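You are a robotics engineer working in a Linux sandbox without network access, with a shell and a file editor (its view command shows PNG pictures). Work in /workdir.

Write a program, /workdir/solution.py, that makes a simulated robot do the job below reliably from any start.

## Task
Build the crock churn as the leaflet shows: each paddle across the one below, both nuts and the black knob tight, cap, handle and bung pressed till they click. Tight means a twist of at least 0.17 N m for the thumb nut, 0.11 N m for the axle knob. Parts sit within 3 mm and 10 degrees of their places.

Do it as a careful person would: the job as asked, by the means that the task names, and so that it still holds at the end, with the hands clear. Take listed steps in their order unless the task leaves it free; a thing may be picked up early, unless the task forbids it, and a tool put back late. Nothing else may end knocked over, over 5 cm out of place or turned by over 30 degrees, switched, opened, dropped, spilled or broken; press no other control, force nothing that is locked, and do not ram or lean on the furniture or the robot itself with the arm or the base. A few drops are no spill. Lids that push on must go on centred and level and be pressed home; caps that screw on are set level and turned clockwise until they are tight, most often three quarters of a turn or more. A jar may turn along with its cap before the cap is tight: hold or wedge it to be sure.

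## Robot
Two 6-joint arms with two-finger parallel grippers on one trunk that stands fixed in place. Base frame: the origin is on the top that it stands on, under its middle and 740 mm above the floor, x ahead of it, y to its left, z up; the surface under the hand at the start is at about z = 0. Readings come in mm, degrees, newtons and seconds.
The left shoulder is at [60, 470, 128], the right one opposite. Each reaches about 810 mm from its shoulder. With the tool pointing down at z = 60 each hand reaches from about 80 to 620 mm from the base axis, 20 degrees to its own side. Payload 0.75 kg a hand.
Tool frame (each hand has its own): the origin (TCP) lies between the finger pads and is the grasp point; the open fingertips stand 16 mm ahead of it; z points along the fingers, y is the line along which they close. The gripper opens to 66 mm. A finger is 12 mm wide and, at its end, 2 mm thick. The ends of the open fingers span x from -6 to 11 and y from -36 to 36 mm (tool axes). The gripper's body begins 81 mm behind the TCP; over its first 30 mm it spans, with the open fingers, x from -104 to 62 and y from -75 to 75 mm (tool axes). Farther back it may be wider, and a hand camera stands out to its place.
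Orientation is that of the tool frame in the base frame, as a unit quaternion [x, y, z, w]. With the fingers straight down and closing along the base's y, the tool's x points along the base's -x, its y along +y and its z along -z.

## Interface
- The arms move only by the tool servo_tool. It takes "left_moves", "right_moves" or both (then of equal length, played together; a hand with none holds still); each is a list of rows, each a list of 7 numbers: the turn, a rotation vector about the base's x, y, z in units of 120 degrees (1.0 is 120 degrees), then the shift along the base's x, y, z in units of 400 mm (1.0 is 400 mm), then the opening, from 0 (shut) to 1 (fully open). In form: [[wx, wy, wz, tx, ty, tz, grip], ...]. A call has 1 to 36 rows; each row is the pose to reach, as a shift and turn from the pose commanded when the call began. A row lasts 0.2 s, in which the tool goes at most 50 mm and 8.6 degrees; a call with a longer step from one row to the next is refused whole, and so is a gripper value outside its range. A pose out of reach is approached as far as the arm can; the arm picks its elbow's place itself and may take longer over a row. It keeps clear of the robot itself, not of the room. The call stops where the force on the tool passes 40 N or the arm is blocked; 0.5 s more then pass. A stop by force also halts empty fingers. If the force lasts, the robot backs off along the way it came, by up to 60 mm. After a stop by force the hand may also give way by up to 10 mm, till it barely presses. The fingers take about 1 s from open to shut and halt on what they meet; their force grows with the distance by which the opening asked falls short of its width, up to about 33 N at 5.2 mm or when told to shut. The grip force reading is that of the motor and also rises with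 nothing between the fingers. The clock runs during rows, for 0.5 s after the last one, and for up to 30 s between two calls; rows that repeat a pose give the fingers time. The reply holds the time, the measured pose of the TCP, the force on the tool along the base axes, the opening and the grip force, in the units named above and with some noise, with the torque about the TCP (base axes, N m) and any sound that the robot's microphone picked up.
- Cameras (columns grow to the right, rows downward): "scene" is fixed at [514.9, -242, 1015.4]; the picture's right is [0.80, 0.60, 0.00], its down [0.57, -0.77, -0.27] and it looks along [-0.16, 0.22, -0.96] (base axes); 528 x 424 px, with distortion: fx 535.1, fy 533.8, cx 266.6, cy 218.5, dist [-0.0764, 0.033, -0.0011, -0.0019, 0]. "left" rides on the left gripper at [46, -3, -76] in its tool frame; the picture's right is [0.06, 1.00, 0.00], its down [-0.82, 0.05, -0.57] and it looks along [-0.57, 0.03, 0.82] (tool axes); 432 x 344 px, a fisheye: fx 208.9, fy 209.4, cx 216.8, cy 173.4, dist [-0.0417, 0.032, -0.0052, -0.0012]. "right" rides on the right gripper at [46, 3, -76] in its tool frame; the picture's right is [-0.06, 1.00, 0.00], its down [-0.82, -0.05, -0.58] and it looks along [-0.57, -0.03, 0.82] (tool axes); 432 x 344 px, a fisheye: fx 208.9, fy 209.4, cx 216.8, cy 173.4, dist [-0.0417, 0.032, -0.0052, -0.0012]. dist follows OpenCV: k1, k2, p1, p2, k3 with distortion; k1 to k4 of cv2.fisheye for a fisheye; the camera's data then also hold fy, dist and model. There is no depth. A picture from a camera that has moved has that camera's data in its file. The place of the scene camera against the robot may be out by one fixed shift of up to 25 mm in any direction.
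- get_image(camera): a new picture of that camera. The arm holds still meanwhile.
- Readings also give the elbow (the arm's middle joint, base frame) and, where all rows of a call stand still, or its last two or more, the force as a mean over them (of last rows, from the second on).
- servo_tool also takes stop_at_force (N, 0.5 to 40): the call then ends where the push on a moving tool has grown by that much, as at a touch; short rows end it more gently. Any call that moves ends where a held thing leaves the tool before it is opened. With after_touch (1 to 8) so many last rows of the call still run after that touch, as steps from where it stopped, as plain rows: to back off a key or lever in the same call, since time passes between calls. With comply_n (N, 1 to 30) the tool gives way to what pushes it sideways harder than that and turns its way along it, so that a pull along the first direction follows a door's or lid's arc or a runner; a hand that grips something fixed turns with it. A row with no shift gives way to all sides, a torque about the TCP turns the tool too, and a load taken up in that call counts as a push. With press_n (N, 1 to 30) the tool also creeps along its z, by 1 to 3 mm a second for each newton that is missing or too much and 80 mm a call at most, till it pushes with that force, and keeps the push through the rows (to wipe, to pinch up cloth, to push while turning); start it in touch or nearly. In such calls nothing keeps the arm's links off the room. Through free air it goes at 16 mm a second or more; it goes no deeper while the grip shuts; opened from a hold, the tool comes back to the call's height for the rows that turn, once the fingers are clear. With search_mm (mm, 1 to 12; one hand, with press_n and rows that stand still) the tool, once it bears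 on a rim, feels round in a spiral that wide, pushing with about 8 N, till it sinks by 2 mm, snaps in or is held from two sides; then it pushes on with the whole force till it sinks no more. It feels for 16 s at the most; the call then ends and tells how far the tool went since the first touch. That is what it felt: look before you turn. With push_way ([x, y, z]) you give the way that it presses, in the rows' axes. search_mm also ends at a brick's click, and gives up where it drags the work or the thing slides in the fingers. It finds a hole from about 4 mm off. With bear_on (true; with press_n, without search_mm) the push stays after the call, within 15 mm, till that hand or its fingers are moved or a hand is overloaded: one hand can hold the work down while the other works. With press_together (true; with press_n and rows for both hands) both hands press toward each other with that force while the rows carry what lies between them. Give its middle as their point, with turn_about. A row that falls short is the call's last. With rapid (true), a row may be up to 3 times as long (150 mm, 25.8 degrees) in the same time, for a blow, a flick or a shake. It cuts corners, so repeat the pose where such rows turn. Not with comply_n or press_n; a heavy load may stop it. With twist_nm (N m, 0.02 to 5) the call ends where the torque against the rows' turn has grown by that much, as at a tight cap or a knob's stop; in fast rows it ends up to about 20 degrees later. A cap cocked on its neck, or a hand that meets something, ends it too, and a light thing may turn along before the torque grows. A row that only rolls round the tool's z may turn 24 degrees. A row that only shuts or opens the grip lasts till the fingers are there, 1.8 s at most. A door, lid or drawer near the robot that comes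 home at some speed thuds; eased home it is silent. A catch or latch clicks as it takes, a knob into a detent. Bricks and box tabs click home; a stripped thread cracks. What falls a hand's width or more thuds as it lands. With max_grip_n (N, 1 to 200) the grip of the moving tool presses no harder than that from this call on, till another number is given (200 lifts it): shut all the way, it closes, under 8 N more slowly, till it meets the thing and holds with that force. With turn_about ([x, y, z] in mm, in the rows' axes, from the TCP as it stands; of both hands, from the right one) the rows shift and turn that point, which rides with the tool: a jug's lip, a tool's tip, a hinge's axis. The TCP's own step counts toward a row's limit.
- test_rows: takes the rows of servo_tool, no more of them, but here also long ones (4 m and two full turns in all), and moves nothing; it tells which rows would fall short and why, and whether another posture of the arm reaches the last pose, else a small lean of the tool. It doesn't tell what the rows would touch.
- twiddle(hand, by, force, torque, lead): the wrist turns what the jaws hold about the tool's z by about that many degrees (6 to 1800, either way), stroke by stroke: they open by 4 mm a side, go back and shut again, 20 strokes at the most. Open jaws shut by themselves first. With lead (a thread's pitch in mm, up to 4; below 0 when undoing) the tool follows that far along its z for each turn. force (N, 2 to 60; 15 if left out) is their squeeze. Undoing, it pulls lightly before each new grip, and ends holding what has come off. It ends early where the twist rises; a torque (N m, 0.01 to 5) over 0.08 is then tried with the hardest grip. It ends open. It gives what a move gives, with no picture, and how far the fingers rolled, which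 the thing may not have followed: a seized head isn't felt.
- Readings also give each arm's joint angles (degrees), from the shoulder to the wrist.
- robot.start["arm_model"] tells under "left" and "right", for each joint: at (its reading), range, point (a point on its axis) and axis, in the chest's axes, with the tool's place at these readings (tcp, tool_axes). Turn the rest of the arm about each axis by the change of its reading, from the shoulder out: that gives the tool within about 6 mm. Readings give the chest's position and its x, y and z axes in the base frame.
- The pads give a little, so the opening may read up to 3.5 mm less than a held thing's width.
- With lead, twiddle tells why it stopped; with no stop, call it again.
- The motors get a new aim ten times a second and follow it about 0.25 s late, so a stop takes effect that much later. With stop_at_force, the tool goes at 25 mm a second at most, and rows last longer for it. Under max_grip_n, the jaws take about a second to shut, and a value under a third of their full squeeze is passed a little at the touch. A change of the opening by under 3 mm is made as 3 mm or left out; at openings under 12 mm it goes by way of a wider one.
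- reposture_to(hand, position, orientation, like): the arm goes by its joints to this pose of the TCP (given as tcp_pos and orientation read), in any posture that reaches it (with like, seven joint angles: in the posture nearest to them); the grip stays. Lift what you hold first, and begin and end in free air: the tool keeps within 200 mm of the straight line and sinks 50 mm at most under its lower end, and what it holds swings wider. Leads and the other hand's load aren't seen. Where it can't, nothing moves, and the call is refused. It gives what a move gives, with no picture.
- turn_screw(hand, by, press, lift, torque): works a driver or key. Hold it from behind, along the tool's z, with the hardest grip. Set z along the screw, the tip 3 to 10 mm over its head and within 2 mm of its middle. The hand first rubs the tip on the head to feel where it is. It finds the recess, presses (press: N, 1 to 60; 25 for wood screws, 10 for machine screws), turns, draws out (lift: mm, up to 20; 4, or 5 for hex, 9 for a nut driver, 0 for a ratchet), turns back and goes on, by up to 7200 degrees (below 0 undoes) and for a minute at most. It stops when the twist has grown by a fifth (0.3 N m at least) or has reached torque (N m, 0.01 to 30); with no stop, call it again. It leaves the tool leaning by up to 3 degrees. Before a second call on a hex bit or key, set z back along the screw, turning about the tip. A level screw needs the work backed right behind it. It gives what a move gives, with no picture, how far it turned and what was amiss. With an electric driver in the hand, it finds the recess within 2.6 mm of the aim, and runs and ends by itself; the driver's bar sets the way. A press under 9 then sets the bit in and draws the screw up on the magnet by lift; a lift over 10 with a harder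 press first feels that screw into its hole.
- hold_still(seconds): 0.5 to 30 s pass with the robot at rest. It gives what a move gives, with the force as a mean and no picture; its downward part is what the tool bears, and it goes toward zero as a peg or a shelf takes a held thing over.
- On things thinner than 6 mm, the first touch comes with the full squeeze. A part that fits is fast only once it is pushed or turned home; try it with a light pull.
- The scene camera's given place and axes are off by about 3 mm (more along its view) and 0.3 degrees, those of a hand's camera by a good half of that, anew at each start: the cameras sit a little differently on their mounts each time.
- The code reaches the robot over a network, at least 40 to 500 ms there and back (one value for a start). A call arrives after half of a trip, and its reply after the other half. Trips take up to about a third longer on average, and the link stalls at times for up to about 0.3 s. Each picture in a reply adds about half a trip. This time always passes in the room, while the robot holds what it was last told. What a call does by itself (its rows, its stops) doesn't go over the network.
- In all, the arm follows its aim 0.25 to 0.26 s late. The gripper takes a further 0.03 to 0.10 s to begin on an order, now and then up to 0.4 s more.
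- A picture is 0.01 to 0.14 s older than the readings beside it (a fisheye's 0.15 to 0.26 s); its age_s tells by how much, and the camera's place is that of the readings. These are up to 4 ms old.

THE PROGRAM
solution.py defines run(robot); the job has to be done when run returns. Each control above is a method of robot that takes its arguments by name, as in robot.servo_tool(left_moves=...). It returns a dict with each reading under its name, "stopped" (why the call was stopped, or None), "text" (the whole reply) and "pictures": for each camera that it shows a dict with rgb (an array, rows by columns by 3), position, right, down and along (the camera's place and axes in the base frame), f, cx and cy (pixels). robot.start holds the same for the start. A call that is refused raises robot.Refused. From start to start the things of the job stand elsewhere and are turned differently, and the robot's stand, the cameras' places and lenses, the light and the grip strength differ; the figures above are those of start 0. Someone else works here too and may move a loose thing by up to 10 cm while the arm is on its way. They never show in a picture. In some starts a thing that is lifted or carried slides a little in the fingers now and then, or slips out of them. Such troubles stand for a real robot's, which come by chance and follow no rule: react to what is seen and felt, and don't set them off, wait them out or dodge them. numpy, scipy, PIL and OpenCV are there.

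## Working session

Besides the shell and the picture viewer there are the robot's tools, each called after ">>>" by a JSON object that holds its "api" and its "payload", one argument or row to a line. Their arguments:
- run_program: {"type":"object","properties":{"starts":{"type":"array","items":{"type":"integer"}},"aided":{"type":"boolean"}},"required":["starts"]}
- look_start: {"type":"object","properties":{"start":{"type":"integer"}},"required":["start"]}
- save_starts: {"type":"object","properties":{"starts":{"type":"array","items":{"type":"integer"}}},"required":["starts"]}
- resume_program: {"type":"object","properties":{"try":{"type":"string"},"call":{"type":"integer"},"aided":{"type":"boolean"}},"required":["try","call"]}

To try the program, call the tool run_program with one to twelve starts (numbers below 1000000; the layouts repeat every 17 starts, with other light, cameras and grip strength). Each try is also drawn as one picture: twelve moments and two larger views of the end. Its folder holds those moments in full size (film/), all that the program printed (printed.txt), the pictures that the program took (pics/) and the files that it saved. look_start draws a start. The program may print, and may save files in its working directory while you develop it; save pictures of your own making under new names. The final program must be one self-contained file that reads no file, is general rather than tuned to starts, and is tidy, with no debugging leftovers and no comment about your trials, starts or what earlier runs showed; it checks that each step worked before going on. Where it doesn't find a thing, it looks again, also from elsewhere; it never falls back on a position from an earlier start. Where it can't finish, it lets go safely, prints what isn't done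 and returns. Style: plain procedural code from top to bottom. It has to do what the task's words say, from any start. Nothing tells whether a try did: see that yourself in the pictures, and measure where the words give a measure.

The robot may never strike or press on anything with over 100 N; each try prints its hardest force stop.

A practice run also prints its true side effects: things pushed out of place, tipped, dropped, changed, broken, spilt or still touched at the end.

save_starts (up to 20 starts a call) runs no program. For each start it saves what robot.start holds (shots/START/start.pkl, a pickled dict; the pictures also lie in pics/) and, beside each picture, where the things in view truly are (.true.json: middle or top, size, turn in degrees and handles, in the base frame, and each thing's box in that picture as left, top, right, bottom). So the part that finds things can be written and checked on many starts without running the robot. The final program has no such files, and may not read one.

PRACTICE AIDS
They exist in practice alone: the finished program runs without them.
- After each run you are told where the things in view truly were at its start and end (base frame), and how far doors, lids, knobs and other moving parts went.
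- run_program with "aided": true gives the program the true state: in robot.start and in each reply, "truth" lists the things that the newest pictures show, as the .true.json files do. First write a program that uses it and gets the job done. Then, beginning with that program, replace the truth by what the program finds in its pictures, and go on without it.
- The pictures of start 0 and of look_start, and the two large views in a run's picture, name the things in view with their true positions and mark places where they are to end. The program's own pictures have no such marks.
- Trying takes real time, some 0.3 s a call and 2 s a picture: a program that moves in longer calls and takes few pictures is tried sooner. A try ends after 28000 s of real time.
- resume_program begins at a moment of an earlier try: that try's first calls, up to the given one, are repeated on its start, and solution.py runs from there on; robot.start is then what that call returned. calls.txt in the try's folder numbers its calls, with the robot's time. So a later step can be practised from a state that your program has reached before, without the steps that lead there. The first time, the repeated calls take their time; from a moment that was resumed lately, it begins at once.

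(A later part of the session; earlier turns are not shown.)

View /workdir/runs/017_start2/film/11_973s.png

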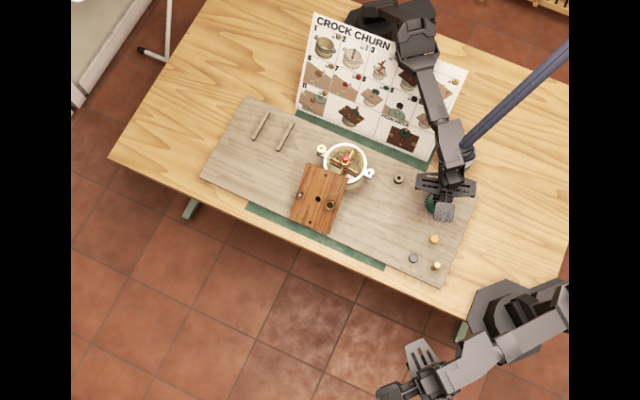

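```bash
cd /workdir; ls; ls src dev runs; wc -l src/*.py dev/*.py; cat mk; cat show; cat src/10_motion.py
```

```text
__pycache__
ck
dev
lib0.py
mk
pics
runs
shots
show
solution.py
src
start0
dev:
ba1.py
ba2.py
ba3.py
base.py
cal1.py
cal2.py
e1.py
e10.py
e11.py
e12.py
e13.py
e2.py
e3.py
e4.py
e5.py
e6.py
e7.py
e8.py
e9.py
env.py
fing.py
h.py
kin.py
lib0.py
mont.py
plans.py
shapes.py
spy.py
t.py
truthworld.py
vis0.py

runs:
002_start1
003_start1
004_start1
005_start1
005_start4
006_start14
007_start0
007_start15
007_start8
008_start1
009_start11
009_start14
010_start0
010_start1
011_start1
012_start1
013_start1
014_start1
015_start1
016_start1
017_start0
017_start1
017_start2
018_start0
018_start1
019_start0
019_start1

src:
10_motion.py
20_vision.py
30_shapes.py
40_world.py
50_plan.py
60_grasp.py
70_build.py
   188 src/10_motion.py
   231 src/20_vision.py
    39 src/30_shapes.py
   147 src/40_world.py
   202 src/50_plan.py
   155 src/60_grasp.py
   231 src/70_build.py
    40 dev/ba1.py
    35 dev/ba2.py
    54 dev/ba3.py
    38 dev/base.py
    32 dev/cal1.py
    25 dev/cal2.py
    15 dev/e1.py
    38 dev/e10.py
    27 dev/e11.py
    24 dev/e12.py
    22 dev/e13.py
    22 dev/e2.py
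    24 dev/e3.py
    28 dev/e4.py
    32 dev/e5.py
    33 dev/e6.py
    20 dev/e7.py
    15 dev/e8.py
    29 dev/e9.py
    72 dev/env.py
    47 dev/fing.py
    83 dev/h.py
    26 dev/kin.py
    10 dev/lib0.py
    13 dev/mont.py
    25 dev/plans.py
    37 dev/shapes.py
    14 dev/spy.py
    16 dev/t.py
    16 dev/truthworld.py
   121 dev/vis0.py
  2226 total
#!/bin/sh
cd /workdir; cat src/*.py dev/truthworld.py dev/spy.py dev/h.py dev/$1.py > solution.py; python -m py_compile solution.py
#!/bin/sh
# show RUN FROM TO : compact trace
grep -v "^ *File\|~~\|\^\^\|Traceback\|^    \|^$\|CHECKPOINT" runs/$1/trace.txt | awk -v a="$2" -v b="$3" '{t=$1+0; if(t>0) T=t; if(T>=a && T<=b) print}' | cut -c1-${4:-170}
import numpy as np
from numpy.linalg import inv
import cv2
from scipy.spatial.transform import Rotation
from scipy.optimize import least_squares

HANDS = ('left', 'right')
UP = np.array([0., 0., 1.])
LINK_TO_TOOL = np.array([[0., 0, 1], [0, 1, 0], [-1, 0, 0]])
STICTION = np.radians([.33, .7, .45, .25, .2, .35])      # first guess of each joint's dead band
STIFFNESS = 160                                         # of shoulder and elbow, in N m a radian
S = {}                                                  # all that is known about this job


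def turn(w):
    return Rotation.from_rotvec(w).as_matrix()


def rotvec(R):
    return Rotation.from_matrix(R).as_rotvec()


def about(axis, a):
    c, s = np.cos(a), np.sin(a)
    i, j = (axis + 1) % 3, (axis + 2) % 3
    R = np.eye(3)
    R[i, i], R[i, j], R[j, i], R[j, j] = c, -s, s, c
    return R


def wrap(a, period=2 * np.pi):
    return (a + period / 2) % period - period / 2


def norm(v):
    return float(np.linalg.norm(v))


def new_arm(start, hand):
    model = start['arm_model'][hand]
    pts = np.array(model['point']) + start['chest position']
    tcp = np.array(model['tcp']) + start['chest position']
    S[hand] = dict(shoulder=pts[1], links=(norm(pts[3] - pts[1]), norm(pts[5] - pts[3]), norm(tcp - pts[5])),
                   grip=1., held=None, lag=np.column_stack([np.zeros(6), STICTION]),
                   lag_cov=np.array([np.diag([.015, d * .3]) ** 2 for d in STICTION]))
    S[hand]['q'] = S[hand]['aim'] = joints(hand, *read_pose(start, hand))


def read_pose(reply, hand):
    return np.array(reply[hand + '_tcp_pos'], float), Rotation.from_quat(reply[hand + '_orientation']).as_matrix()


def chain(hand, q):
    """Elbow, wrist, TCP and tool axes for the angles: azimuth, lift, bend, twist, pitch, roll."""
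    upper, fore, tool = S[hand]['links']
    R = about(2, q[0]) @ about(1, -q[1])
    elbow = S[hand]['shoulder'] + upper * R[:, 0]
    R = R @ about(1, q[2])
    wrist = elbow + fore * R[:, 0]
    R = R @ about(0, q[3]) @ about(1, q[4]) @ about(0, q[5])
    return elbow, wrist, wrist + tool * R[:, 0], R @ LINK_TO_TOOL


def joints(hand, p, R):
    """Inverse of chain; a place out of reach gives a straight arm."""
    upper, fore, tool = S[hand]['links']
    w = p - tool * R[:, 2] - S[hand]['shoulder']
    d = min(norm(w), upper + fore - 1e-3)
    azimuth = np.arctan2(w[1], w[0])
    lift = np.arctan2(w[2], np.hypot(w[0], w[1])) + np.arccos((upper ** 2 + d ** 2 - fore ** 2) / (2 * upper * d))
    bend = np.arccos((d ** 2 - upper ** 2 - fore ** 2) / (2 * upper * fore))
    W = (about(2, azimuth) @ about(1, bend - lift)).T @ R @ LINK_TO_TOOL.T
    return np.array([azimuth, lift, bend, np.arctan2(W[1, 0], -W[2, 0]), np.arccos(np.clip(W[0, 0], -1, 1)),
                     np.arctan2(W[0, 1], W[0, 2])])


def note(reply):
    S['reply'] = reply
    S['clicked'] = S.get('clicked') or any(word in str(reply.get('heard')) for word in ('click', 'snap'))
    for hand in HANDS:
        S[hand]['q'] = joints(hand, *read_pose(reply, hand))
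        S[hand]['gap'] = reply[hand + '_finger_gap']
    return reply


def fell_short(reply):
    return bool(reply['stopped']) or any('out of reach' in key for key in reply)


def send(hand, aims, grips=None, **options):
    """Play joint aims as rows, in as many calls as they need."""
    arm = S[hand]
    grips = [arm['grip']] * len(aims) if grips is None else grips
    rows, (p0, R0) = [], chain(hand, arm['aim'])[2:]
    for i, (aim, grip) in enumerate(zip(aims, grips)):
        p, R = chain(hand, aim)[2:]
        rows.append([*(rotvec(R @ R0.T) / np.radians(120)).tolist(), *((p - p0) / 400).tolist(), float(grip)])
        if i == len(aims) - 1 or len(rows) == 36 or np.abs(rows[-1][:6]).max() > .8:
            reply = note(S['robot'].servo_tool(**{hand + '_moves': rows}, **options))
            arm['aim'], arm['grip'], rows, p0, R0 = aim, grip, [], p, R
            if fell_short(reply):
                lose_aim(hand)
                break
    return reply


def lose_aim(hand):
    """After a call that moved the aim by itself, it is known only roughly until the next reposture."""
    S[hand]['aim'], S[hand]['lost'] = S[hand]['q'].copy(), True


def reposture(hand, q):
    """Go by the joints to q, in free air. From then on the commanded pose is known exactly."""
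    arm = S[hand]
    aim = q + arm['lag'][:, 0]
    p, R = chain(hand, aim)[2:]
    reply = note(S['robot'].reposture_to(hand=hand, position=p.tolist(), orientation=Rotation.from_matrix(R).as_quat().tolist()))
    arm['aim'], arm['lost'] = aim, False
    if fell_short(reply):
        lose_aim(hand)
    return reply


def learn_lag(hand, lag, way, travel):
    """A moving joint trails its aim by an offset plus a dead band; keep both up to date."""
    arm = S[hand]
    if np.abs(lag - arm['lag'][:, 0] - way * arm['lag'][:, 1]).max() > np.radians(2.2):
        return
    for j in range(6):
        cov = arm['lag_cov'][j]
        cov += np.diag([2e-4 + (.003, .04, .04, .003, .005, .003)[j] * travel, 1e-4 + .002 * travel]) ** 2
        if way[j]:
            H = np.array([1., way[j]])
            gain = cov @ H / (H @ cov @ H + 1.6e-3 ** 2)
            arm['lag'][j] += gain * (lag[j] - H @ arm['lag'][j])
            cov -= np.outer(gain, H @ cov)
    arm['lag'][:, 0] = np.clip(arm['lag'][:, 0], -.045, .045)
    arm['lag'][:, 1] = np.clip(arm['lag'][:, 1], .3 * STICTION, 2 * STICTION)


def follow(hand, path, learn=True, grip=None, **options):
    """Take the joints along a path, leading each by its dead band in the way it is to go, then ease the lead."""
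    arm = S[hand]
    start = arm['q']
    lead, at, way, aims = arm['aim'] - start, start.copy(), np.zeros(6), []
    for q in path:
        moves = np.abs(q - at) > np.radians([.03, .03, .05, .1, .1, .15])
        way[moves] = np.sign(q - at)[moves]
        at[moves] = q[moves]
        lead[moves] = (arm['lag'][:, 0] + way * arm['lag'][:, 1])[moves]
        aims.append(at + lead)
    aims = spaced(hand, aims)
    aims += aims[-1:] * 2 + [aims[-1] - .7 * way * arm['lag'][:, 1]]
    reply = send(hand, aims, None if grip is None else [grip] * len(aims), **options)
    if learn and not arm.get('lost'):
        learn_lag(hand, aims[-2] - arm['q'], way * (np.abs(arm['q'] - start) > np.array([.012, .012, .012, .004, .004, .004])), np.abs(path[-1] - start)[1:3].max())
    return reply


def spaced(hand, aims):
    """Put in more rows where a step would be too long."""
    out, last = [], S[hand]['aim']
    for aim in aims:
        (p0, R0), (p1, R1) = chain(hand, last)[2:], chain(hand, aim)[2:]
        n = int(max(norm(p1 - p0) / 46, np.degrees(norm(rotvec(R1 @ R0.T))) / 8.2)) + 1
        out += [last + (aim - last) * (i + 1) / n for i in range(n)]
        last = aim
    return out


def eased(n):
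    parts = np.ones(n) if n < 3 else np.r_[.5, np.ones(n - 1), .5]
    return np.cumsum(parts) / parts.sum()


def line(hand, q0, q1, step):
    """Joint path that takes the TCP straight from q0 to q1, easing in and out."""
    (p0, R0), (p1, R1) = chain(hand, q0)[2:], chain(hand, q1)[2:]
    swing = max(abs(q1[5] - q0[5] - q1[0] + q0[0]), norm(rotvec(R1 @ R0.T)))
    n = int(max(norm(p1 - p0) / step, np.degrees(swing) / 7.5)) + 1
    return [joints(hand, p0 + f * (p1 - p0), chain(hand, q0 + f * (q1 - q0))[3]) for f in eased(n)]


def arc(hand, q0, q1, step):
    """Joint path on which all joints turn evenly."""
    ends = [chain(hand, q0 + f * (q1 - q0))[2:] for f in np.linspace(0, 1, 7)]
    n = max(max(norm(b[0] - a[0]) / step, np.degrees(norm(rotvec(b[1] @ a[1].T))) / 7.5) for a, b in zip(ends, ends[1:]))
    return [q0 + f * (q1 - q0) for f in eased(int(6 * n) + 1)]
```

```bash
cd /workdir; cat src/20_vision.py src/30_shapes.py
```

```text
# ---------------------------------------------------------------- pictures and edge fits

def pose(p=(0, 0, 0), R=np.eye(3)):
    T = np.eye(4)
    T[:3, :3], T[:3, 3] = R, p
    return T


def flat(x=0., y=0., z=0., yaw=0.):
    return pose((x, y, z), about(2, yaw))


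def apply(T, P):
    return np.asarray(P, float) @ T[:3, :3].T + T[:3, 3]


def yaw_of(T):
    return np.arctan2(T[1, 0], T[0, 0])


def nudged(T, d):
    """T shifted by d[:3] and turned by d[3:], both in its own axes."""
    return T @ pose(d[:3], turn(d[3:]))


def apart(A, B):
    """The nudge that takes A to B."""
    D = inv(A) @ B
    return np.r_[D[:3, 3], rotvec(D[:3, :3])]


def camera_pose(pic):
    return pose(pic['position'], Rotation.from_matrix(np.column_stack([pic['right'], pic['down'], pic['along']])).as_matrix())


def pixels(view, X):
    """Pixels of points given in the camera's axes."""
    k, x, y, z = view['dist'], X[..., 0], X[..., 1], X[..., 2]
    if view['model'] == 'fisheye':
        r = np.hypot(x, y) + 1e-9
        t = np.arctan2(r, z)
        t2 = t * t
        s = t * (1 + t2 * (k[0] + t2 * (k[1] + t2 * (k[2] + t2 * k[3])))) / r
        a, b = x * s, y * s
    else:
        x, y = x / z, y / z
        r = x * x + y * y
        s = 1 + r * (k[0] + r * (k[1] + r * k[4]))
        a, b = x * s + 2 * k[2] * x * y + k[3] * (r + 2 * x * x), y * s + k[2] * (r + 2 * y * y) + 2 * k[3] * x * y
    return np.stack([view['f'] * a + view['cx'], view['fy'] * b + view['cy']], -1)


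def sample(image, uv, how=cv2.INTER_LINEAR):
    uv = np.asarray(uv, np.float32)
    if uv.ndim == 2:
        return sample(image, uv[None], how)[0] if len(uv) else np.zeros((0,) + image.shape[2:])
    return cv2.remap(image, uv[..., 0], uv[..., 1], how)


def as_view(pic):
    """A picture with a mask of where the lens shows anything."""
    lit = cv2.blur(pic['rgb'].max(2), (5, 5)) > 6
    v, u = np.indices(lit.shape)
    out = np.hypot(u - pic['cx'], v - pic['cy'])
    clear = (out < np.percentile(out[lit], 99.5) - 4) | (pic['model'] != 'fisheye')
    clear[:4] = clear[-4:] = clear[:, :4] = clear[:, -4:] = False
    return dict(pic, image=pic['rgb'].astype(np.float32), clear=clear.astype(np.uint8))


def finger_lines(gap, side):
    """Corners of a finger's outline as its camera sees it: outer ridge, tip, inner edge."""
    return np.array([(15.7, 17.7, -20), (8.5, 2.3, 16), (8.5, 0, 16), (-1.15, 0, 16), (-18.5, 4.9, -30)]) * (1, side, 1) + (
        0, side * gap / 2, 0)


def hide_fingers(view, mount, gap):
    for side in (-1, 1):
        c = finger_lines(gap, side)
        c = np.vstack([c[0] + (8, side * 70, -12), c[0] + (8, side * 3, -12), c, c[4] + (c[4] - c[3]) * .9])
        uv = pixels(view, apply(inv(mount), np.vstack([np.linspace(a, b, 6) for a, b in zip(c, c[1:])])))
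        far = view['cx'] + side * 400
        uv = np.vstack([(far, uv[0, 1]), uv, (uv[-1, 0], 400), (far, 400)]).round().astype(np.int32)
        cv2.fillPoly(view['clear'], [uv], 0)
        cv2.polylines(view['clear'], [uv], True, 0, 5)


def rod(r, z0, z1, x=0., y=0., bore=0.):
    return dict(at=np.array([x, y]), r=r, z=(z0, z1), bore=bore)


def block(hx, hy, z0, z1, x=0., y=0.):
    return dict(at=np.array([x, y]), half=np.array([hx, hy]), z=(z0, z1))


def ring(r, z, x=0., y=0.):
    """Edge points of a level circle: place and tangent."""
    a = np.linspace(0, 2 * np.pi, int(8 + 2.2 * r), endpoint=False)
    return np.column_stack([x + r * np.cos(a), y + r * np.sin(a), z + 0 * a, -np.sin(a), np.cos(a), 0 * a])


def stroke(a, b):
    a, b = np.array(a, float), np.array(b, float)
    n = max(1, int(norm(b - a) / 2.6))
    return np.column_stack([a + np.outer((np.arange(n) + .5) / n, b - a), np.tile((b - a) / norm(b - a), (n, 1))])


def frame(hx, hy, z, x=0., y=0.):
    c = [(x + i * hx, y + j * hy, z) for i, j in ((-1, -1), (1, -1), (1, 1), (-1, 1))]
    return np.vstack([stroke(c[i - 1], c[i]) for i in range(4)])


def shaded(solids, P, eye):
    """Which of the points P the solids hide from the eye."""
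    D, out = eye - P + 1e-9, np.zeros(len(P), bool)
    for s in solids:
        ends = (np.array([s['z'][0] + .15, s['z'][1] - .15])[:, None] - P[:, 2]) / D[:, 2]
        t0, t1 = np.maximum(ends.min(0), 0), np.minimum(ends.max(0), 1)
        p, d = P[:, :2] - s['at'], D[:, :2]
        if 'r' in s:
            nearest = np.clip(-(p * d).sum(1) / (d * d).sum(1), t0, t1)
            far = [np.hypot(*(p + t[:, None] * d).T) for t in (nearest, t0, t1)]
            out |= (t0 < t1) & (far[0] < s['r'] - .15) & (np.maximum(far[1], far[2]) > s['bore'] + .15 * (s['bore'] > 0))
        else:
            ends = (np.array([-1, 1])[:, None, None] * (s['half'] - .15) - p) / d
            out |= np.maximum(t0, ends.min(0).max(1)) < np.minimum(t1, ends.max(0).min(1))
    return out


def outline(shape, eye):
    """The edges of a shape that can be seen from the eye, given in the shape's own axes."""
    edges = list(shape.get('marks', []))
    for s in shape['solids']:
        (x, y), (z0, z1) = s['at'], s['z']
        if 'r' in s:
            edges += [ring(s['r'], z, x, y) for z in s['z']] + ([ring(s['bore'], z1, x, y)] if s['bore'] else [])
            d = eye[:2] - s['at']
            sides = [np.arctan2(d[1], d[0]) + i * np.arccos(s['r'] / norm(d)) for i in (-1, 1) if norm(d) > 1.2 * s['r']]
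            corners = [s['at'] + s['r'] * np.array([np.cos(a), np.sin(a)]) for a in sides]
        else:
            edges += [frame(*s['half'], z, x, y) for z in s['z']]
            corners = [s['at'] + s['half'] * (i, j) for i in (-1, 1) for j in (-1, 1)]
        edges += [stroke((*c, z0), (*c, z1))[1::2] for c in corners]
    E = np.vstack(edges)
    return E[~shaded(shape['solids'] + shape.get('unseen', []), E[:, :3], eye)]


def seen_edges(view, shape, T, others=()):
    """Edge points of a shape at T (camera axes) that nothing hides, with their pixels and normals in the picture."""
    E = outline(shape, inv(T)[:3, 3])
    for other, U in others:
        E = E[~shaded(other['solids'] + other.get('unseen', []), apply(inv(U) @ T, E[:, :3]), inv(U)[:3, 3])]
    uv = pixels(view, apply(T, E[:, :3]))
    along = pixels(view, apply(T, E[:, :3] + .1 * E[:, 3:])) - uv
    normal = along[:, ::-1] * (1, -1) / (np.linalg.norm(along, axis=1)[:, None] + 1e-12)
    ok = sample(view['clear'], uv, cv2.INTER_NEAREST) > 0
    return E[ok, :3], uv[ok], normal[ok]


def nearest_edges(view, uv, normal, reach):
    """How far along each normal the picture's edge lies, and how strong it is."""
    s = np.arange(-np.ceil(reach) - 1, np.ceil(reach) + 1.1, .5)
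    line = uv[:, None] + s[:, None] * normal[:, None]
    side = .8 * normal[:, None, ::-1] * (1, -1)
    profile = sum(sample(view['image'], line + i * side, cv2.INTER_CUBIC) for i in (-1, 0, 1)) / 3
    g = np.linalg.norm(profile[:, 2:] - profile[:, :-2], axis=2)
    peak = (g[:, 1:-1] >= g[:, :-2]) & (g[:, 1:-1] > g[:, 2:])
    worth = np.where(peak, np.sqrt(g[:, 1:-1]) * np.exp(-.5 * (s[2:-2] / reach) ** 2), 0)
    i, k = worth.argmax(1) + 1, np.arange(len(uv))
    a, b, c = g[k, i - 1], g[k, i], g[k, i + 1]
    return s[i + 1] + .25 * np.clip((a - c) / (a - 2 * b + c - 1e-9), -2, 2), b * (worth.max(1) > 0)


def fit(view, shape, T, spread, others=(), reaches=(4, 3, 2, 1.5, 1.2), prior=None):
    """Fit a shape to the picture from T (camera axes). spread is how far it may be from the prior pose, per
    axis of nudged. Gives the pose, what the picture tells about it, and the share of its edges that were met."""
    prior = T if prior is None else prior
    stiff = np.diag(1 / np.square(spread)) if np.ndim(spread) == 1 else inv(spread)
    for reach in reaches:
        P, uv, normal = seen_edges(view, shape, T, others)
        if len(P) < 8:
            return T, np.zeros((6, 6)), 0.
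        off, strength = nearest_edges(view, uv, normal, reach)
        J = np.column_stack([((pixels(view, apply(nudged(T, d), P)) - uv) * normal).sum(1) / 1e-3 for d in np.eye(6) * 1e-3])
        d, back = np.zeros(6), apart(T, prior)
        for _ in range(6):
            w = np.clip((strength - 5) / 25, 0, 1) / (1 + ((off - J @ d) / (.25 * reach)) ** 2) / .5 ** 2
            told = J.T @ (J * w[:, None])
            d = np.linalg.solve(told + stiff, J.T @ (w * off) + stiff @ back)
        T = nudged(T, d)
    met = np.clip((strength - 5) / 10, 0, 1) * np.exp(-.5 * ((off - J @ d) / .6) ** 2)
    return T, told, float(met.sum() / (len(met) + 5))


def ortho(view, C, centre, half, step):
    """The picture laid on the level plane through centre, and where it is clear. Rows run along y."""
    g = np.arange(-half, half + 1) * step
    X = apply(inv(C), centre + np.stack([*np.meshgrid(g, g), np.zeros((len(g), len(g)))], -1))
    uv = pixels(view, X)
    return sample(view['image'], uv), sample(view['clear'], uv, cv2.INTER_NEAREST) * (X[..., 2] > 0)


def search(view, C, shape, guess, radius, yaws, most=3):
    """The likeliest places of an upright shape within radius of the guess, by the run of its edges."""
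    eye, centre = C[:3, 3], guess[:3, 3] + shape['face'] * UP
    grain = norm(eye - centre) / view['f']
    step = max(.8 * grain, shape['size'] / 45)
    kernels = []
    for yaw in yaws:
        T = flat(*guess[:3, 3], yaw)
        E = outline(shape, apply(inv(T), eye))
        a, b = [(eye + (P - eye) * (centre[2] - eye[2]) / (P[:, 2:] - eye[2]) - centre)[:, :2] / step
                for P in (apply(T, E[:, :3]), apply(T, E[:, :3] + E[:, 3:]))]
        kernels.append((a.round().astype(int), np.round(np.arctan2(*(b - a).T[::-1]) * 12 / np.pi).astype(int) % 12))
    n, rim = int(radius / step) + 1, max(np.abs(k[0]).max() for k in kernels)
    image, clear = ortho(view, C, centre, n + rim, step)
    gx, gy = [cv2.Sobel(image, cv2.CV_32F, *d) * grain / step / 8 for d in ((1, 0), (0, 1))]
    c, s = (gy * gy - gx * gx).sum(2), -2 * (gx * gy).sum(2)
    runs = [np.sqrt(np.maximum(c * np.cos(a) + s * np.sin(a) - .5 * np.hypot(c, s), 0) * 2) for a in np.arange(12) * np.pi / 6]
    runs = [np.where(clear, g / (g + 10), .2).astype(np.float32) for g in runs]
    score = np.array([sum(runs[k][rim + y:rim + y + 2 * n + 1, rim + x:rim + x + 2 * n + 1] for (x, y), k in zip(*kernel))
                      / len(kernel[1]) for kernel in kernels])
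    best, found = score.max(0), []
    for _ in range(most):
        y, x = np.unravel_index(best.argmax(), best.shape)
        if best[y, x] > 0:
            found.append((float(best[y, x]), flat(*(guess[:3, 3] + step * np.array([x - n, y - n, 0])),
                                                  yaws[score[:, y, x].argmax()])))
        cv2.circle(best, (int(x), int(y)), int(10 / step) + 1, 0, -1)
    return found


# ---------------------------------------------------------------- the things, in mm, each standing on z = 0
# solids and marks give edges, unseen only hides them, bulk is what the hand must keep off; period is the turn after
# which the thing looks the same; width, floor and jaws tell how it is gripped: how wide it is there, how low the
# fingertips may go, and along which of its directions (degrees) the jaws may close.

ANY = range(0, 360, 15)
LUGS = [stroke((s * x0, y0, 84), (s * x1, y1, 84)) for s in (-1, 1)
        for x0, y0, x1, y1 in ((79.7, -9.8, 79.7, 9.8), (60, -9.8, 79.7, -9.8), (60, 9.8, 79.7, 9.8))]
BLADES = [block(16.2, 2.8, 0, 11.6, x) for x in (-27.3, 27.3)]
SHAPES = dict(
    crock=dict(solids=[rod(2.2, 84, 104, x) for x in (-70, 70)],
               marks=[ring(58.3, 84), ring(49.8, 84), ring(10.8, 22.5), ring(4, 22.5)] + LUGS,
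               unseen=[rod(57.5, 0, 83.5, bore=50.5)] + [block(10, 9.3, 76, 83.5, x) for x in (-69, 69)],
               face=84, size=80, period=180),
    shaft=dict(solids=[rod(8.8, 15, 18), block(5, 5, 18, 98), rod(2.7, 98, 108)], bulk=[rod(9, 0, 108)],
               face=55, size=9, top=108, period=90, width=10, floor=76, jaws=(0, 90, 180, 270)),
    paddle=dict(solids=[rod(12, 0, 12.4)] + BLADES, marks=[frame(5.2, 5.2, 12.4)],
                face=12, size=44, top=12.4, period=180, width=24, floor=0, jaws=ANY, beside=BLADES),
    plate=dict(solids=[block(83, 59, 0, 9.7), rod(12.9, 9.7, 21.4, 0, -37.1, 9.25), rod(4.5, 9.7, 31, 0, 45.5), rod(2.1, 31, 40.8, 0, 45.5)],
               marks=[ring(7.65, 9.7), ring(3.55, 9.7, -70), ring(3.55, 9.7, 70)],
               face=10, size=100, top=21.4, period=360, width=26, floor=10, at=(0, -37.1), jaws=ANY),
    nut=dict(solids=[rod(12.1, 2.3, 11.8)], marks=[ring(3.3, 11.8)], face=12, size=12, period=0, width=24.5, top=12, floor=0, jaws=ANY),
    pinion=dict(solids=[], marks=[ring(9.6, 11.6), frame(5.3, 5.3, 11.6)], bulk=[rod(15, 0, 12)],
                face=12, size=15, top=12, period=180, width=28, floor=0, jaws=range(0, 360, 36)),
    cap=dict(solids=[rod(8.6, 0, 10)], marks=[ring(7.7, 13.7)], unseen=[rod(7.5, 10, 13.5)],
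             face=13, size=9, top=14, period=0, width=17.5, floor=0, jaws=ANY),
    wheel=dict(solids=[rod(10.8, 7.8, 21.8, bore=5.45), rod(2.7, 7.8, 20.4, 0, 23.7)], marks=[ring(29.25, 7.8)],
               bulk=[rod(35, 0, 8), rod(11, 8, 22), rod(3, 8, 21, 0, 23.7)],
               face=8, size=35, top=22, period=360, width=21.6, floor=8, jaws=ANY, beside=[rod(7, 8, 21, 0, 23.7)]),
    knob=dict(solids=[rod(11.9, .5, 11.9)], face=12, size=12, period=0, width=24, top=12, floor=0, jaws=ANY),
    handle=dict(solids=[rod(7.8, 0, 38)], marks=[ring(8.3, 48.5)], unseen=[rod(9, 41, 47)], bulk=[rod(9.5, 0, 50)],
                face=25, size=9.5, top=50, period=0, width=18, floor=24, jaws=ANY),
    bung=dict(solids=[rod(7.9, 0, 9.6), rod(11.9, 9.6, 19)], marks=[ring(10, 21)], unseen=[rod(9.8, 19, 20.8)],
              face=19, size=12, top=21, period=0, width=24, floor=10, jaws=ANY),
    leaflet=dict(solids=[], bulk=[dict(block(210, 96.5, 0, 265), slope=1.45)], face=130, size=230, period=360),
    socket=dict(solids=[rod(14, 0, 14)], size=14), rack=dict(solids=[block(60, 59, -12, 0)], size=84))
FINGERS = dict(solids=[], marks=[stroke(c[i], c[i + 1]) for c in (finger_lines(66, -1), finger_lines(66, 1)) for i in (0, 2, 3)])
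```

```bash
cd /workdir; cat src/40_world.py src/50_plan.py
```

```text
# ---------------------------------------------------------------- where arms, cameras and things truly are
# One Kalman filter holds, for each arm, 6 joint offsets, 3 sags and 6 errors of its camera's mount; then 6 errors
# of the scene camera; then the crock's x, y and yaw, and the height of the board.

SLOT = dict(left=0, right=15, scene=30)
LOOSE = np.array([4, 4, .3, .003, .003, .12])          # how far a lying thing may be from where it was last seen
FIXED = np.array([.1, .1, .15, .002, .002, .002])
GOOD = .42                                             # share of its edges that a thing must show


def start_filter(start):
    arm = np.r_[np.radians([.6, .9, .7, 2.5, 2, 3, .9, .7, .7]), .5, .5, .7, np.radians([.2, .2, .2])]
    S['x'] = np.zeros(40)
    S['x'][39] = 10
    S['cov'] = np.diag(np.r_[arm, arm, 14, 14, 14, .006, .006, .006, 50, 50, .3, 1.5] ** 2)
    for hand in HANDS:
        pic = start['pictures'][hand]
        given = inv(pose(*read_pose(start, hand))) @ camera_pose(pic)
        T, _, score = fit(as_view(pic), FINGERS, inv(given), np.array([1.5, 1.5, 2, .002, .002, .002]), reaches=(8, 6, 4, 3, 2, 1.5))
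        S[hand].update(given=given, mount=inv(T) if score > .6 else given, last_look=S[hand]['q'])


def flex(hand, q, x=None):
    """True joint angles less the read ones."""
    x = (S['x'] if x is None else x)[SLOT[hand]:]
    a, b, c = np.cos([q[1], q[2] - q[1], q[2] - q[1] + q[4]])
    return x[:6] + np.array([0, -x[6] * (.6 * a + .35 * b + .08 * c), x[7] * (.8 * b + .2 * c), 0, x[8] * c, 0])


def tool(hand, q=None, x=None):
    q = S[hand]['q'] if q is None else q
    return pose(*chain(hand, q + flex(hand, q, x))[2:])


def reading_for(hand, T):
    """The joint readings at which the tool truly is at T."""
    q = joints(hand, T[:3, 3], T[:3, :3])
    return q - flex(hand, q - flex(hand, q))


def camera(view, x=None):
    x, name = S['x'] if x is None else x, view['name']
    if name == 'scene':
        return nudged(camera_pose(view), x[30:36])
    return tool(name, view['q'], x) @ nudged(S[name]['mount'], x[SLOT[name] + 9:SLOT[name] + 15])


def base(x=None):
    x = S['x'] if x is None else x
    return flat(x[36], x[37], x[39], x[38])


def loosen(mm):
    """The crock stands loose: allow for its having been pushed so far."""
    S['cov'][range(36, 39), range(36, 39)] += np.square([mm, mm, mm / 70])


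def look(name, pic=None):
    view = as_view(pic or S['robot'].get_image(camera=name)['pictures'][name])
    view['name'] = name
    if name != 'scene':
        arm, i = S[name], SLOT[name] + np.arange(6)
        read = camera_pose(view) @ inv(arm['given'])
        view['q'] = joints(name, read[:3, 3], read[:3, :3])
        hide_fingers(view, arm['mount'], arm['gap'] + 1.5 * bool(arm['held']))
        S['cov'][i, i] += (.002 * min(np.abs(view['q'] - arm['last_look'])[:5].max(), .5) * np.array([.5, .5, .7, 1, 1, 1])) ** 2
        arm['last_look'] = view['q']
    return view


def where(thing, x=None):
    """A thing's pose: in a hand, on the churn, or lying on the board."""
    if thing['state'] == 'held':
        return tool(thing['hand'], x=x) @ thing['pose']
    if thing['state'] == 'built':
        return base(x) @ thing['pose']
    return flat(z=(S['x'] if x is None else x)[39]) @ thing['pose']


def hiders(view, but):
    C = inv(camera(view))
    return [(t['shape'], C @ where(t)) for t in S['things'] if t is not but and t['state'] in ('held', 'built')]


def measure(view, thing, spread, guess=None, learn=True, shape=None, **how):
    """Fit a thing where it is expected, within spread, and let the filter learn from it. Gives its pose and a score."""
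    x, P = S['x'], S['cov']
    T0 = inv(camera(view)) @ where(thing)
    J = np.column_stack([apart(T0, inv(camera(view, x + e)) @ where(thing, x + e)) / 1e-5 for e in np.eye(40) * 1e-5])
    cov = J @ P @ J.T + np.diag(np.square(spread))
    T, told, score = fit(view, shape or thing['shape'], T0 if guess is None else inv(camera(view)) @ guess, cov,
                         hiders(view, thing), prior=T0, **how)
    if learn and score > GOOD:
        gain = P @ J.T @ inv(cov)
        S['x'] = x + gain @ apart(T0, T)
        P = P - gain @ (cov - inv(told + inv(cov))) @ gain.T
        S['cov'] = (P + P.T) / 2
    return camera(view) @ T, score


def yaws_near(shape, yaw, span):
    """The turns worth trying for a shape, within span degrees of yaw."""
    span = min(span, shape['period'] / 2)
    return yaw + np.radians(np.linspace(-span, span, 2 * int(span / min(170 / shape['size'], 12)) + 1))


def see_landmark(view, radius=0):
    """Measure the crock, or the plate once it covers it."""
    mark = S['landmark']
    guesses = [None]
    if radius:
        W = where(mark)
        guesses = [T for _, T in search(view, camera(view), mark['shape'], W, radius, yaws_near(mark['shape'], yaw_of(W), 8), 2)]
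        guesses = sorted(guesses + [None], key=lambda T: -measure(view, mark, FIXED, T, learn=False)[1])
    return measure(view, mark, FIXED, guesses[0])[1]


def see_lying(view, thing, radius, span):
    """Find a lying thing again within radius and span (degrees) of where it was; true if it was found."""
    W, shape, was = where(thing), thing['shape'], thing['pose']
    tries = []
    for _, T in search(view, camera(view), shape, W, radius, yaws_near(shape, yaw_of(W), span)):
        thing['pose'] = flat(T[0, 3], T[1, 3], was[2, 3], yaw_of(T))
        tries.append((measure(view, thing, LOOSE, learn=False)[1], thing['pose']))
    score, thing['pose'] = max(tries + [(0, was)], key=lambda t: t[0])
    if score < GOOD:
        thing['pose'] = was
        return False
    T, score = measure(view, thing, LOOSE)
    thing['pose'] = flat(T[0, 3], T[1, 3], was[2, 3], yaw_of(T))
    thing['score'] = score
    return True


def see_held(view, thing, spread):
    """Measure how a thing sits in the fingers. spread is given along the tool's axes."""
    arm, G = S[thing['hand']], thing['pose']
    eye = inv(tool(thing['hand'], view['q'])) @ camera(view)
    pinch = G[:3, :3].T @ (PINCH - G[:3, 3])
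    A = np.kron(np.eye(2), G[:3, :3].T)
    A[:3, 3:] = np.cross(pinch, G[:3, :3]).T
    T, _, score = fit(view, thing['shape'], inv(eye) @ G, A @ np.diag(np.square(spread)) @ A.T, reaches=(6, 4, 3, 2, 1.5, 1.2))
    if score > GOOD:
        thing['pose'] = eye @ T
    return score


# ---------------------------------------------------------------- planning and moving

PINCH = np.array([0., 0, 10])                          # where the pads meet a thing, in the tool's axes


def hand_points(gap):
    """Points on the outside of fingers, gripper and camera, in the tool's axes."""
    cuts = np.array([(16, -1.5, 8.5, 2.5), (-20, -15, 16, 18), (-34, -21, 27, 36), (-55, -29, 27, 42)])
    cuts = np.vstack([np.linspace(a, b, n, endpoint=False) for a, b, n in zip(cuts, cuts[1:], (8, 2, 2))] + [cuts[-1]])
    pts = [(x, s * (gap / 2 + y), z) for z, x0, x1, w in cuts for x in (x0, (x0 + x1) / 2, x1) for y in (1, w) for s in (-1, 1)]
    pts += [(x, y, -81) for x in np.linspace(-104, 62, 9) for y in np.linspace(-1, 1, 7) * (75 if abs(x) < 30 else 42)]
    return np.array(pts + [(x, y, z) for x, z in ((40, -66), (64, -72)) for y in (-22, 0, 22)])


def bulk(shape):
    return shape.get('bulk') or shape['solids'] + shape.get('unseen', [])


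def distance(solids, P):
    """How far each of the points P is from the solids."""
    out = []
    for s in solids:
        d = P[:, :2] - s['at']
        if 'r' in s:
            r = np.hypot(*d.T)
            side = np.maximum(r - s['r'], s['bore'] - r if s['bore'] else -99)
        else:
            e = np.abs(d) - s['half']
            side = np.hypot(*np.maximum(e, 0).T) + np.minimum(e.max(1), 0)
        over = P[:, 2] - s['z'][1]
        if 'slope' in s:
            over = np.maximum(over, (P[:, 2] - s['slope'] * (d[:, 1] + s['half'][1])) / np.hypot(1, s['slope']))
        out.append(np.hypot(np.maximum(side, 0), np.maximum(over, 0)) + np.minimum(np.maximum(side, over), 0))
    return np.min(out, 0)


def obstacles(but=None, near=None):
    """The solids of all that stands about; with near, only those round that pose that rise over it."""
    world = []
    for thing in S['things']:
        if thing['state'] in ('lying', 'built', 'fixed') and thing is not but:
            W, solids = where(thing), bulk(thing['shape'])
            if near is not None:
                close = norm((W - near)[:2, 3]) < 170 + thing['shape']['size']
                solids = [s for s in solids if close and W[2, 3] + s['z'][1] > near[2, 3] + 1]
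            world += [(solids, inv(W))] if solids else []
    return world


def room(P, world):
    """The least distance from the points P to the obstacles."""
    return min([distance(solids, apply(U, P)).min() for solids, U in world] + [99])


def body_points(thing):
    pts = []
    for s in bulk(thing['shape']):
        edge = ring(s['r'], s['z'][0], *s['at']) if 'r' in s else frame(*s['half'], s['z'][0], *s['at'])
        pts.append(edge[::4, :3])
    return np.vstack(pts)


def arm_room(hand, q):
    """How far the links stay from the leaflet; below zero also where a joint would be near its end."""
    ends = np.degrees([q[1] - .2, q[2] - .2, q[4] - .2, 2.18 - q[4], 1.9 - abs(q[3]), 2.95 - abs(q[5])]).min()
    if ends < 0:
        return ends
    elbow, wrist = chain(hand, q)[:2]
    shoulder, tilt = S[hand]['shoulder'], q[1] + .197
    knee = shoulder + 300 * np.array([np.cos(tilt) * np.cos(q[0]), np.cos(tilt) * np.sin(q[0]), np.sin(tilt)])
    P = np.vstack([np.linspace(shoulder, knee, 31)[10:], np.linspace(elbow, wrist, 12) - 25 * UP])
    return distance(bulk(SHAPES['leaflet']), apply(inv(where(S['leaflet'])), P)).min() - 12


def can_reach(hand, T):
    q = joints(hand, T[:3, 3], T[:3, :3])
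    return arm_room(hand, q) > 0


def raised(T, dz):
    return flat(z=dz) @ T


def grasp(shape, jaws, lean):
    """A thing's pose in the tool's axes, with the jaws closing along jaws and the fingers leaning about that line."""
    drop = (16 - PINCH[2]) * np.cos(lean) + (8.5 - PINCH[0]) * abs(np.sin(lean))
    R = about(2, jaws - np.pi / 2) @ about(1, np.pi - lean)
    return inv(pose(np.r_[shape.get('at', (0, 0)), shape['floor'] + 2 + drop] - R @ PINCH, R))


def go(hand, T, step=40, **how):
    return follow(hand, line(hand, S[hand]['q'], reading_for(hand, T), step), **how)


def lifted_clear(hand, T, height, points):
    """T raised till all the points are over the height; leaned and drawn in as far as the arm needs for that."""
    toward = np.r_[(T[:3, 3] - S[hand]['shoulder'])[:2], 0]
    toward /= norm(toward)
    for lean in np.radians([0, 6, 12, 18, 24, 30]):
        U = pose(T[:3, 3], turn(lean * np.cross(toward, UP)) @ T[:3, :3])
        U = raised(U, max(0, height - apply(U, points)[:, 2].min()))
        if can_reach(hand, U):
            break
    return U


def travel(hand, T, grip=None):
    """Take the hand to T over everything that stands in between."""
    arm, world = S[hand], obstacles()
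    points = hand_points(arm['gap'] if grip is None else max(arm['gap'], 66 * grip))
    if arm['held']:
        points = np.vstack([points, apply(arm['held']['pose'], body_points(arm['held']))])
    now = tool(hand)
    need = min(18, room(apply(now, points), world) - 2, room(apply(T, points), world) - 2)
    for height in range(0, 260, 20):
        q0, q1 = [reading_for(hand, lifted_clear(hand, U, height, points)) for U in (now, T)]
        across = arc(hand, q0, q1, 40)
        P = np.vstack([apply(tool(hand, q), points) for q in across])
        if room(P, world) > max(need, min(18, height / 6)) and P[:, 2].min() > min(S['x'][39] + 15, apply(T, points)[:, 2].min() - 1):
            break
    end = reading_for(hand, T)
    path = across if np.abs(q0 - arm['q']).max() < .01 else line(hand, arm['q'], q0, 30) + across
    if np.abs(end - q1).max() > .01:
        path = path + line(hand, q1, end, 25)
    if arm.get('lost'):
        if np.abs(q0 - arm['q']).max() > .01:
            follow(hand, line(hand, arm['q'], q0, 30))
        reposture(hand, arm['q'])
        return travel(hand, T, grip)
    if fell_short(follow(hand, path, grip=grip)):
        raise Trouble('the %s arm was stopped on its way' % hand)
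    if norm((tool(hand) - T)[:3, 3]) > 14:
        reposture(hand, end)


def wrist_for(hand, T, point):
    """Readings that put a point of the tool where T has it, with azimuth and bend left as they stand."""
    q, free = S[hand]['q'].copy(), [1, 3, 4, 5]

    def miss(q):
        U = tool(hand, q)
        return np.r_[apply(U, point) - apply(T, point), 50 * rotvec(U[:3, :3] @ T[:3, :3].T)[2]]
    for _ in range(3):
        J = np.column_stack([(miss(q + e) - miss(q)) / 1e-5 for e in np.eye(6)[free] * 1e-5])
        q[free] -= np.linalg.solve(J.T @ J + np.eye(4), J.T @ miss(q))
    return q


def above(hand, T, height):
    """The readings from which a dip of the whole arm by that height ends at T."""
    q = reading_for(hand, T)
    q[1] += height / norm((T[:3, 3] - S[hand]['shoulder'])[:2])
    return q


def come_above(hand, T, height, step=10):
    return follow(hand, line(hand, S[hand]['q'], above(hand, T, height), step))


def settle(hand, T, point, height, within=.4):
    """Stand so that a dip brings a point of the tool to where T has it. The big joints stick and jump, so the
    last millimetres are left to the wrist."""
    arm = S[hand]
    for attempt in range(5):
        q = wrist_for(hand, T, point)
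        if attempt in (0, 1) and norm(apart(tool(hand, q), T)[3:]) > np.radians(1.2):
            back = above(hand, T, height + 12)
            back[[0, 2]] -= np.sign(back[0] - arm['q'][0]) * .012, .015
            follow(hand, [back] * 2 + arc(hand, back, above(hand, T, height), 6))
            continue
        d = (q - arm['q']) * (0, 0, 0, 1, 1, 1)
        d[np.abs(d) < within / np.array([1, 1, 1, 280, 280, 40])] = 0
        if not d.any():
            break
        end = arm['q'] + d
        back = end - np.sign(d) * np.maximum(np.abs(d), .009)
        follow(hand, [back, back, (back + end) / 2, end])
    return norm((wrist_for(hand, T, point) - arm['q'])[3:5]) * 200


def dip(hand, depth, step=3, **how):
    """Lower the hand by the shoulder alone, which keeps the aim of the wrist."""
    q = S[hand]['q']
    end = q - np.eye(6)[1] * depth / norm((tool(hand)[:3, 3] - S[hand]['shoulder'])[:2])
    return follow(hand, arc(hand, q, end, step), **how)


def set_jaws(hand, gap, **how):
    send(hand, [S[hand]['aim']], [min(gap / 66, 1.)], **how)


def park(hand):
    side = 1 if hand == 'left' else -1
    T = pose(S[hand]['shoulder'] * (1, 1, 0) + (310, 25 * side, 240), about(1, np.pi))
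    if norm(tool(hand)[:3, 3] - T[:3, 3]) > 30:
        travel(hand, T)


class Trouble(Exception):
    pass
```

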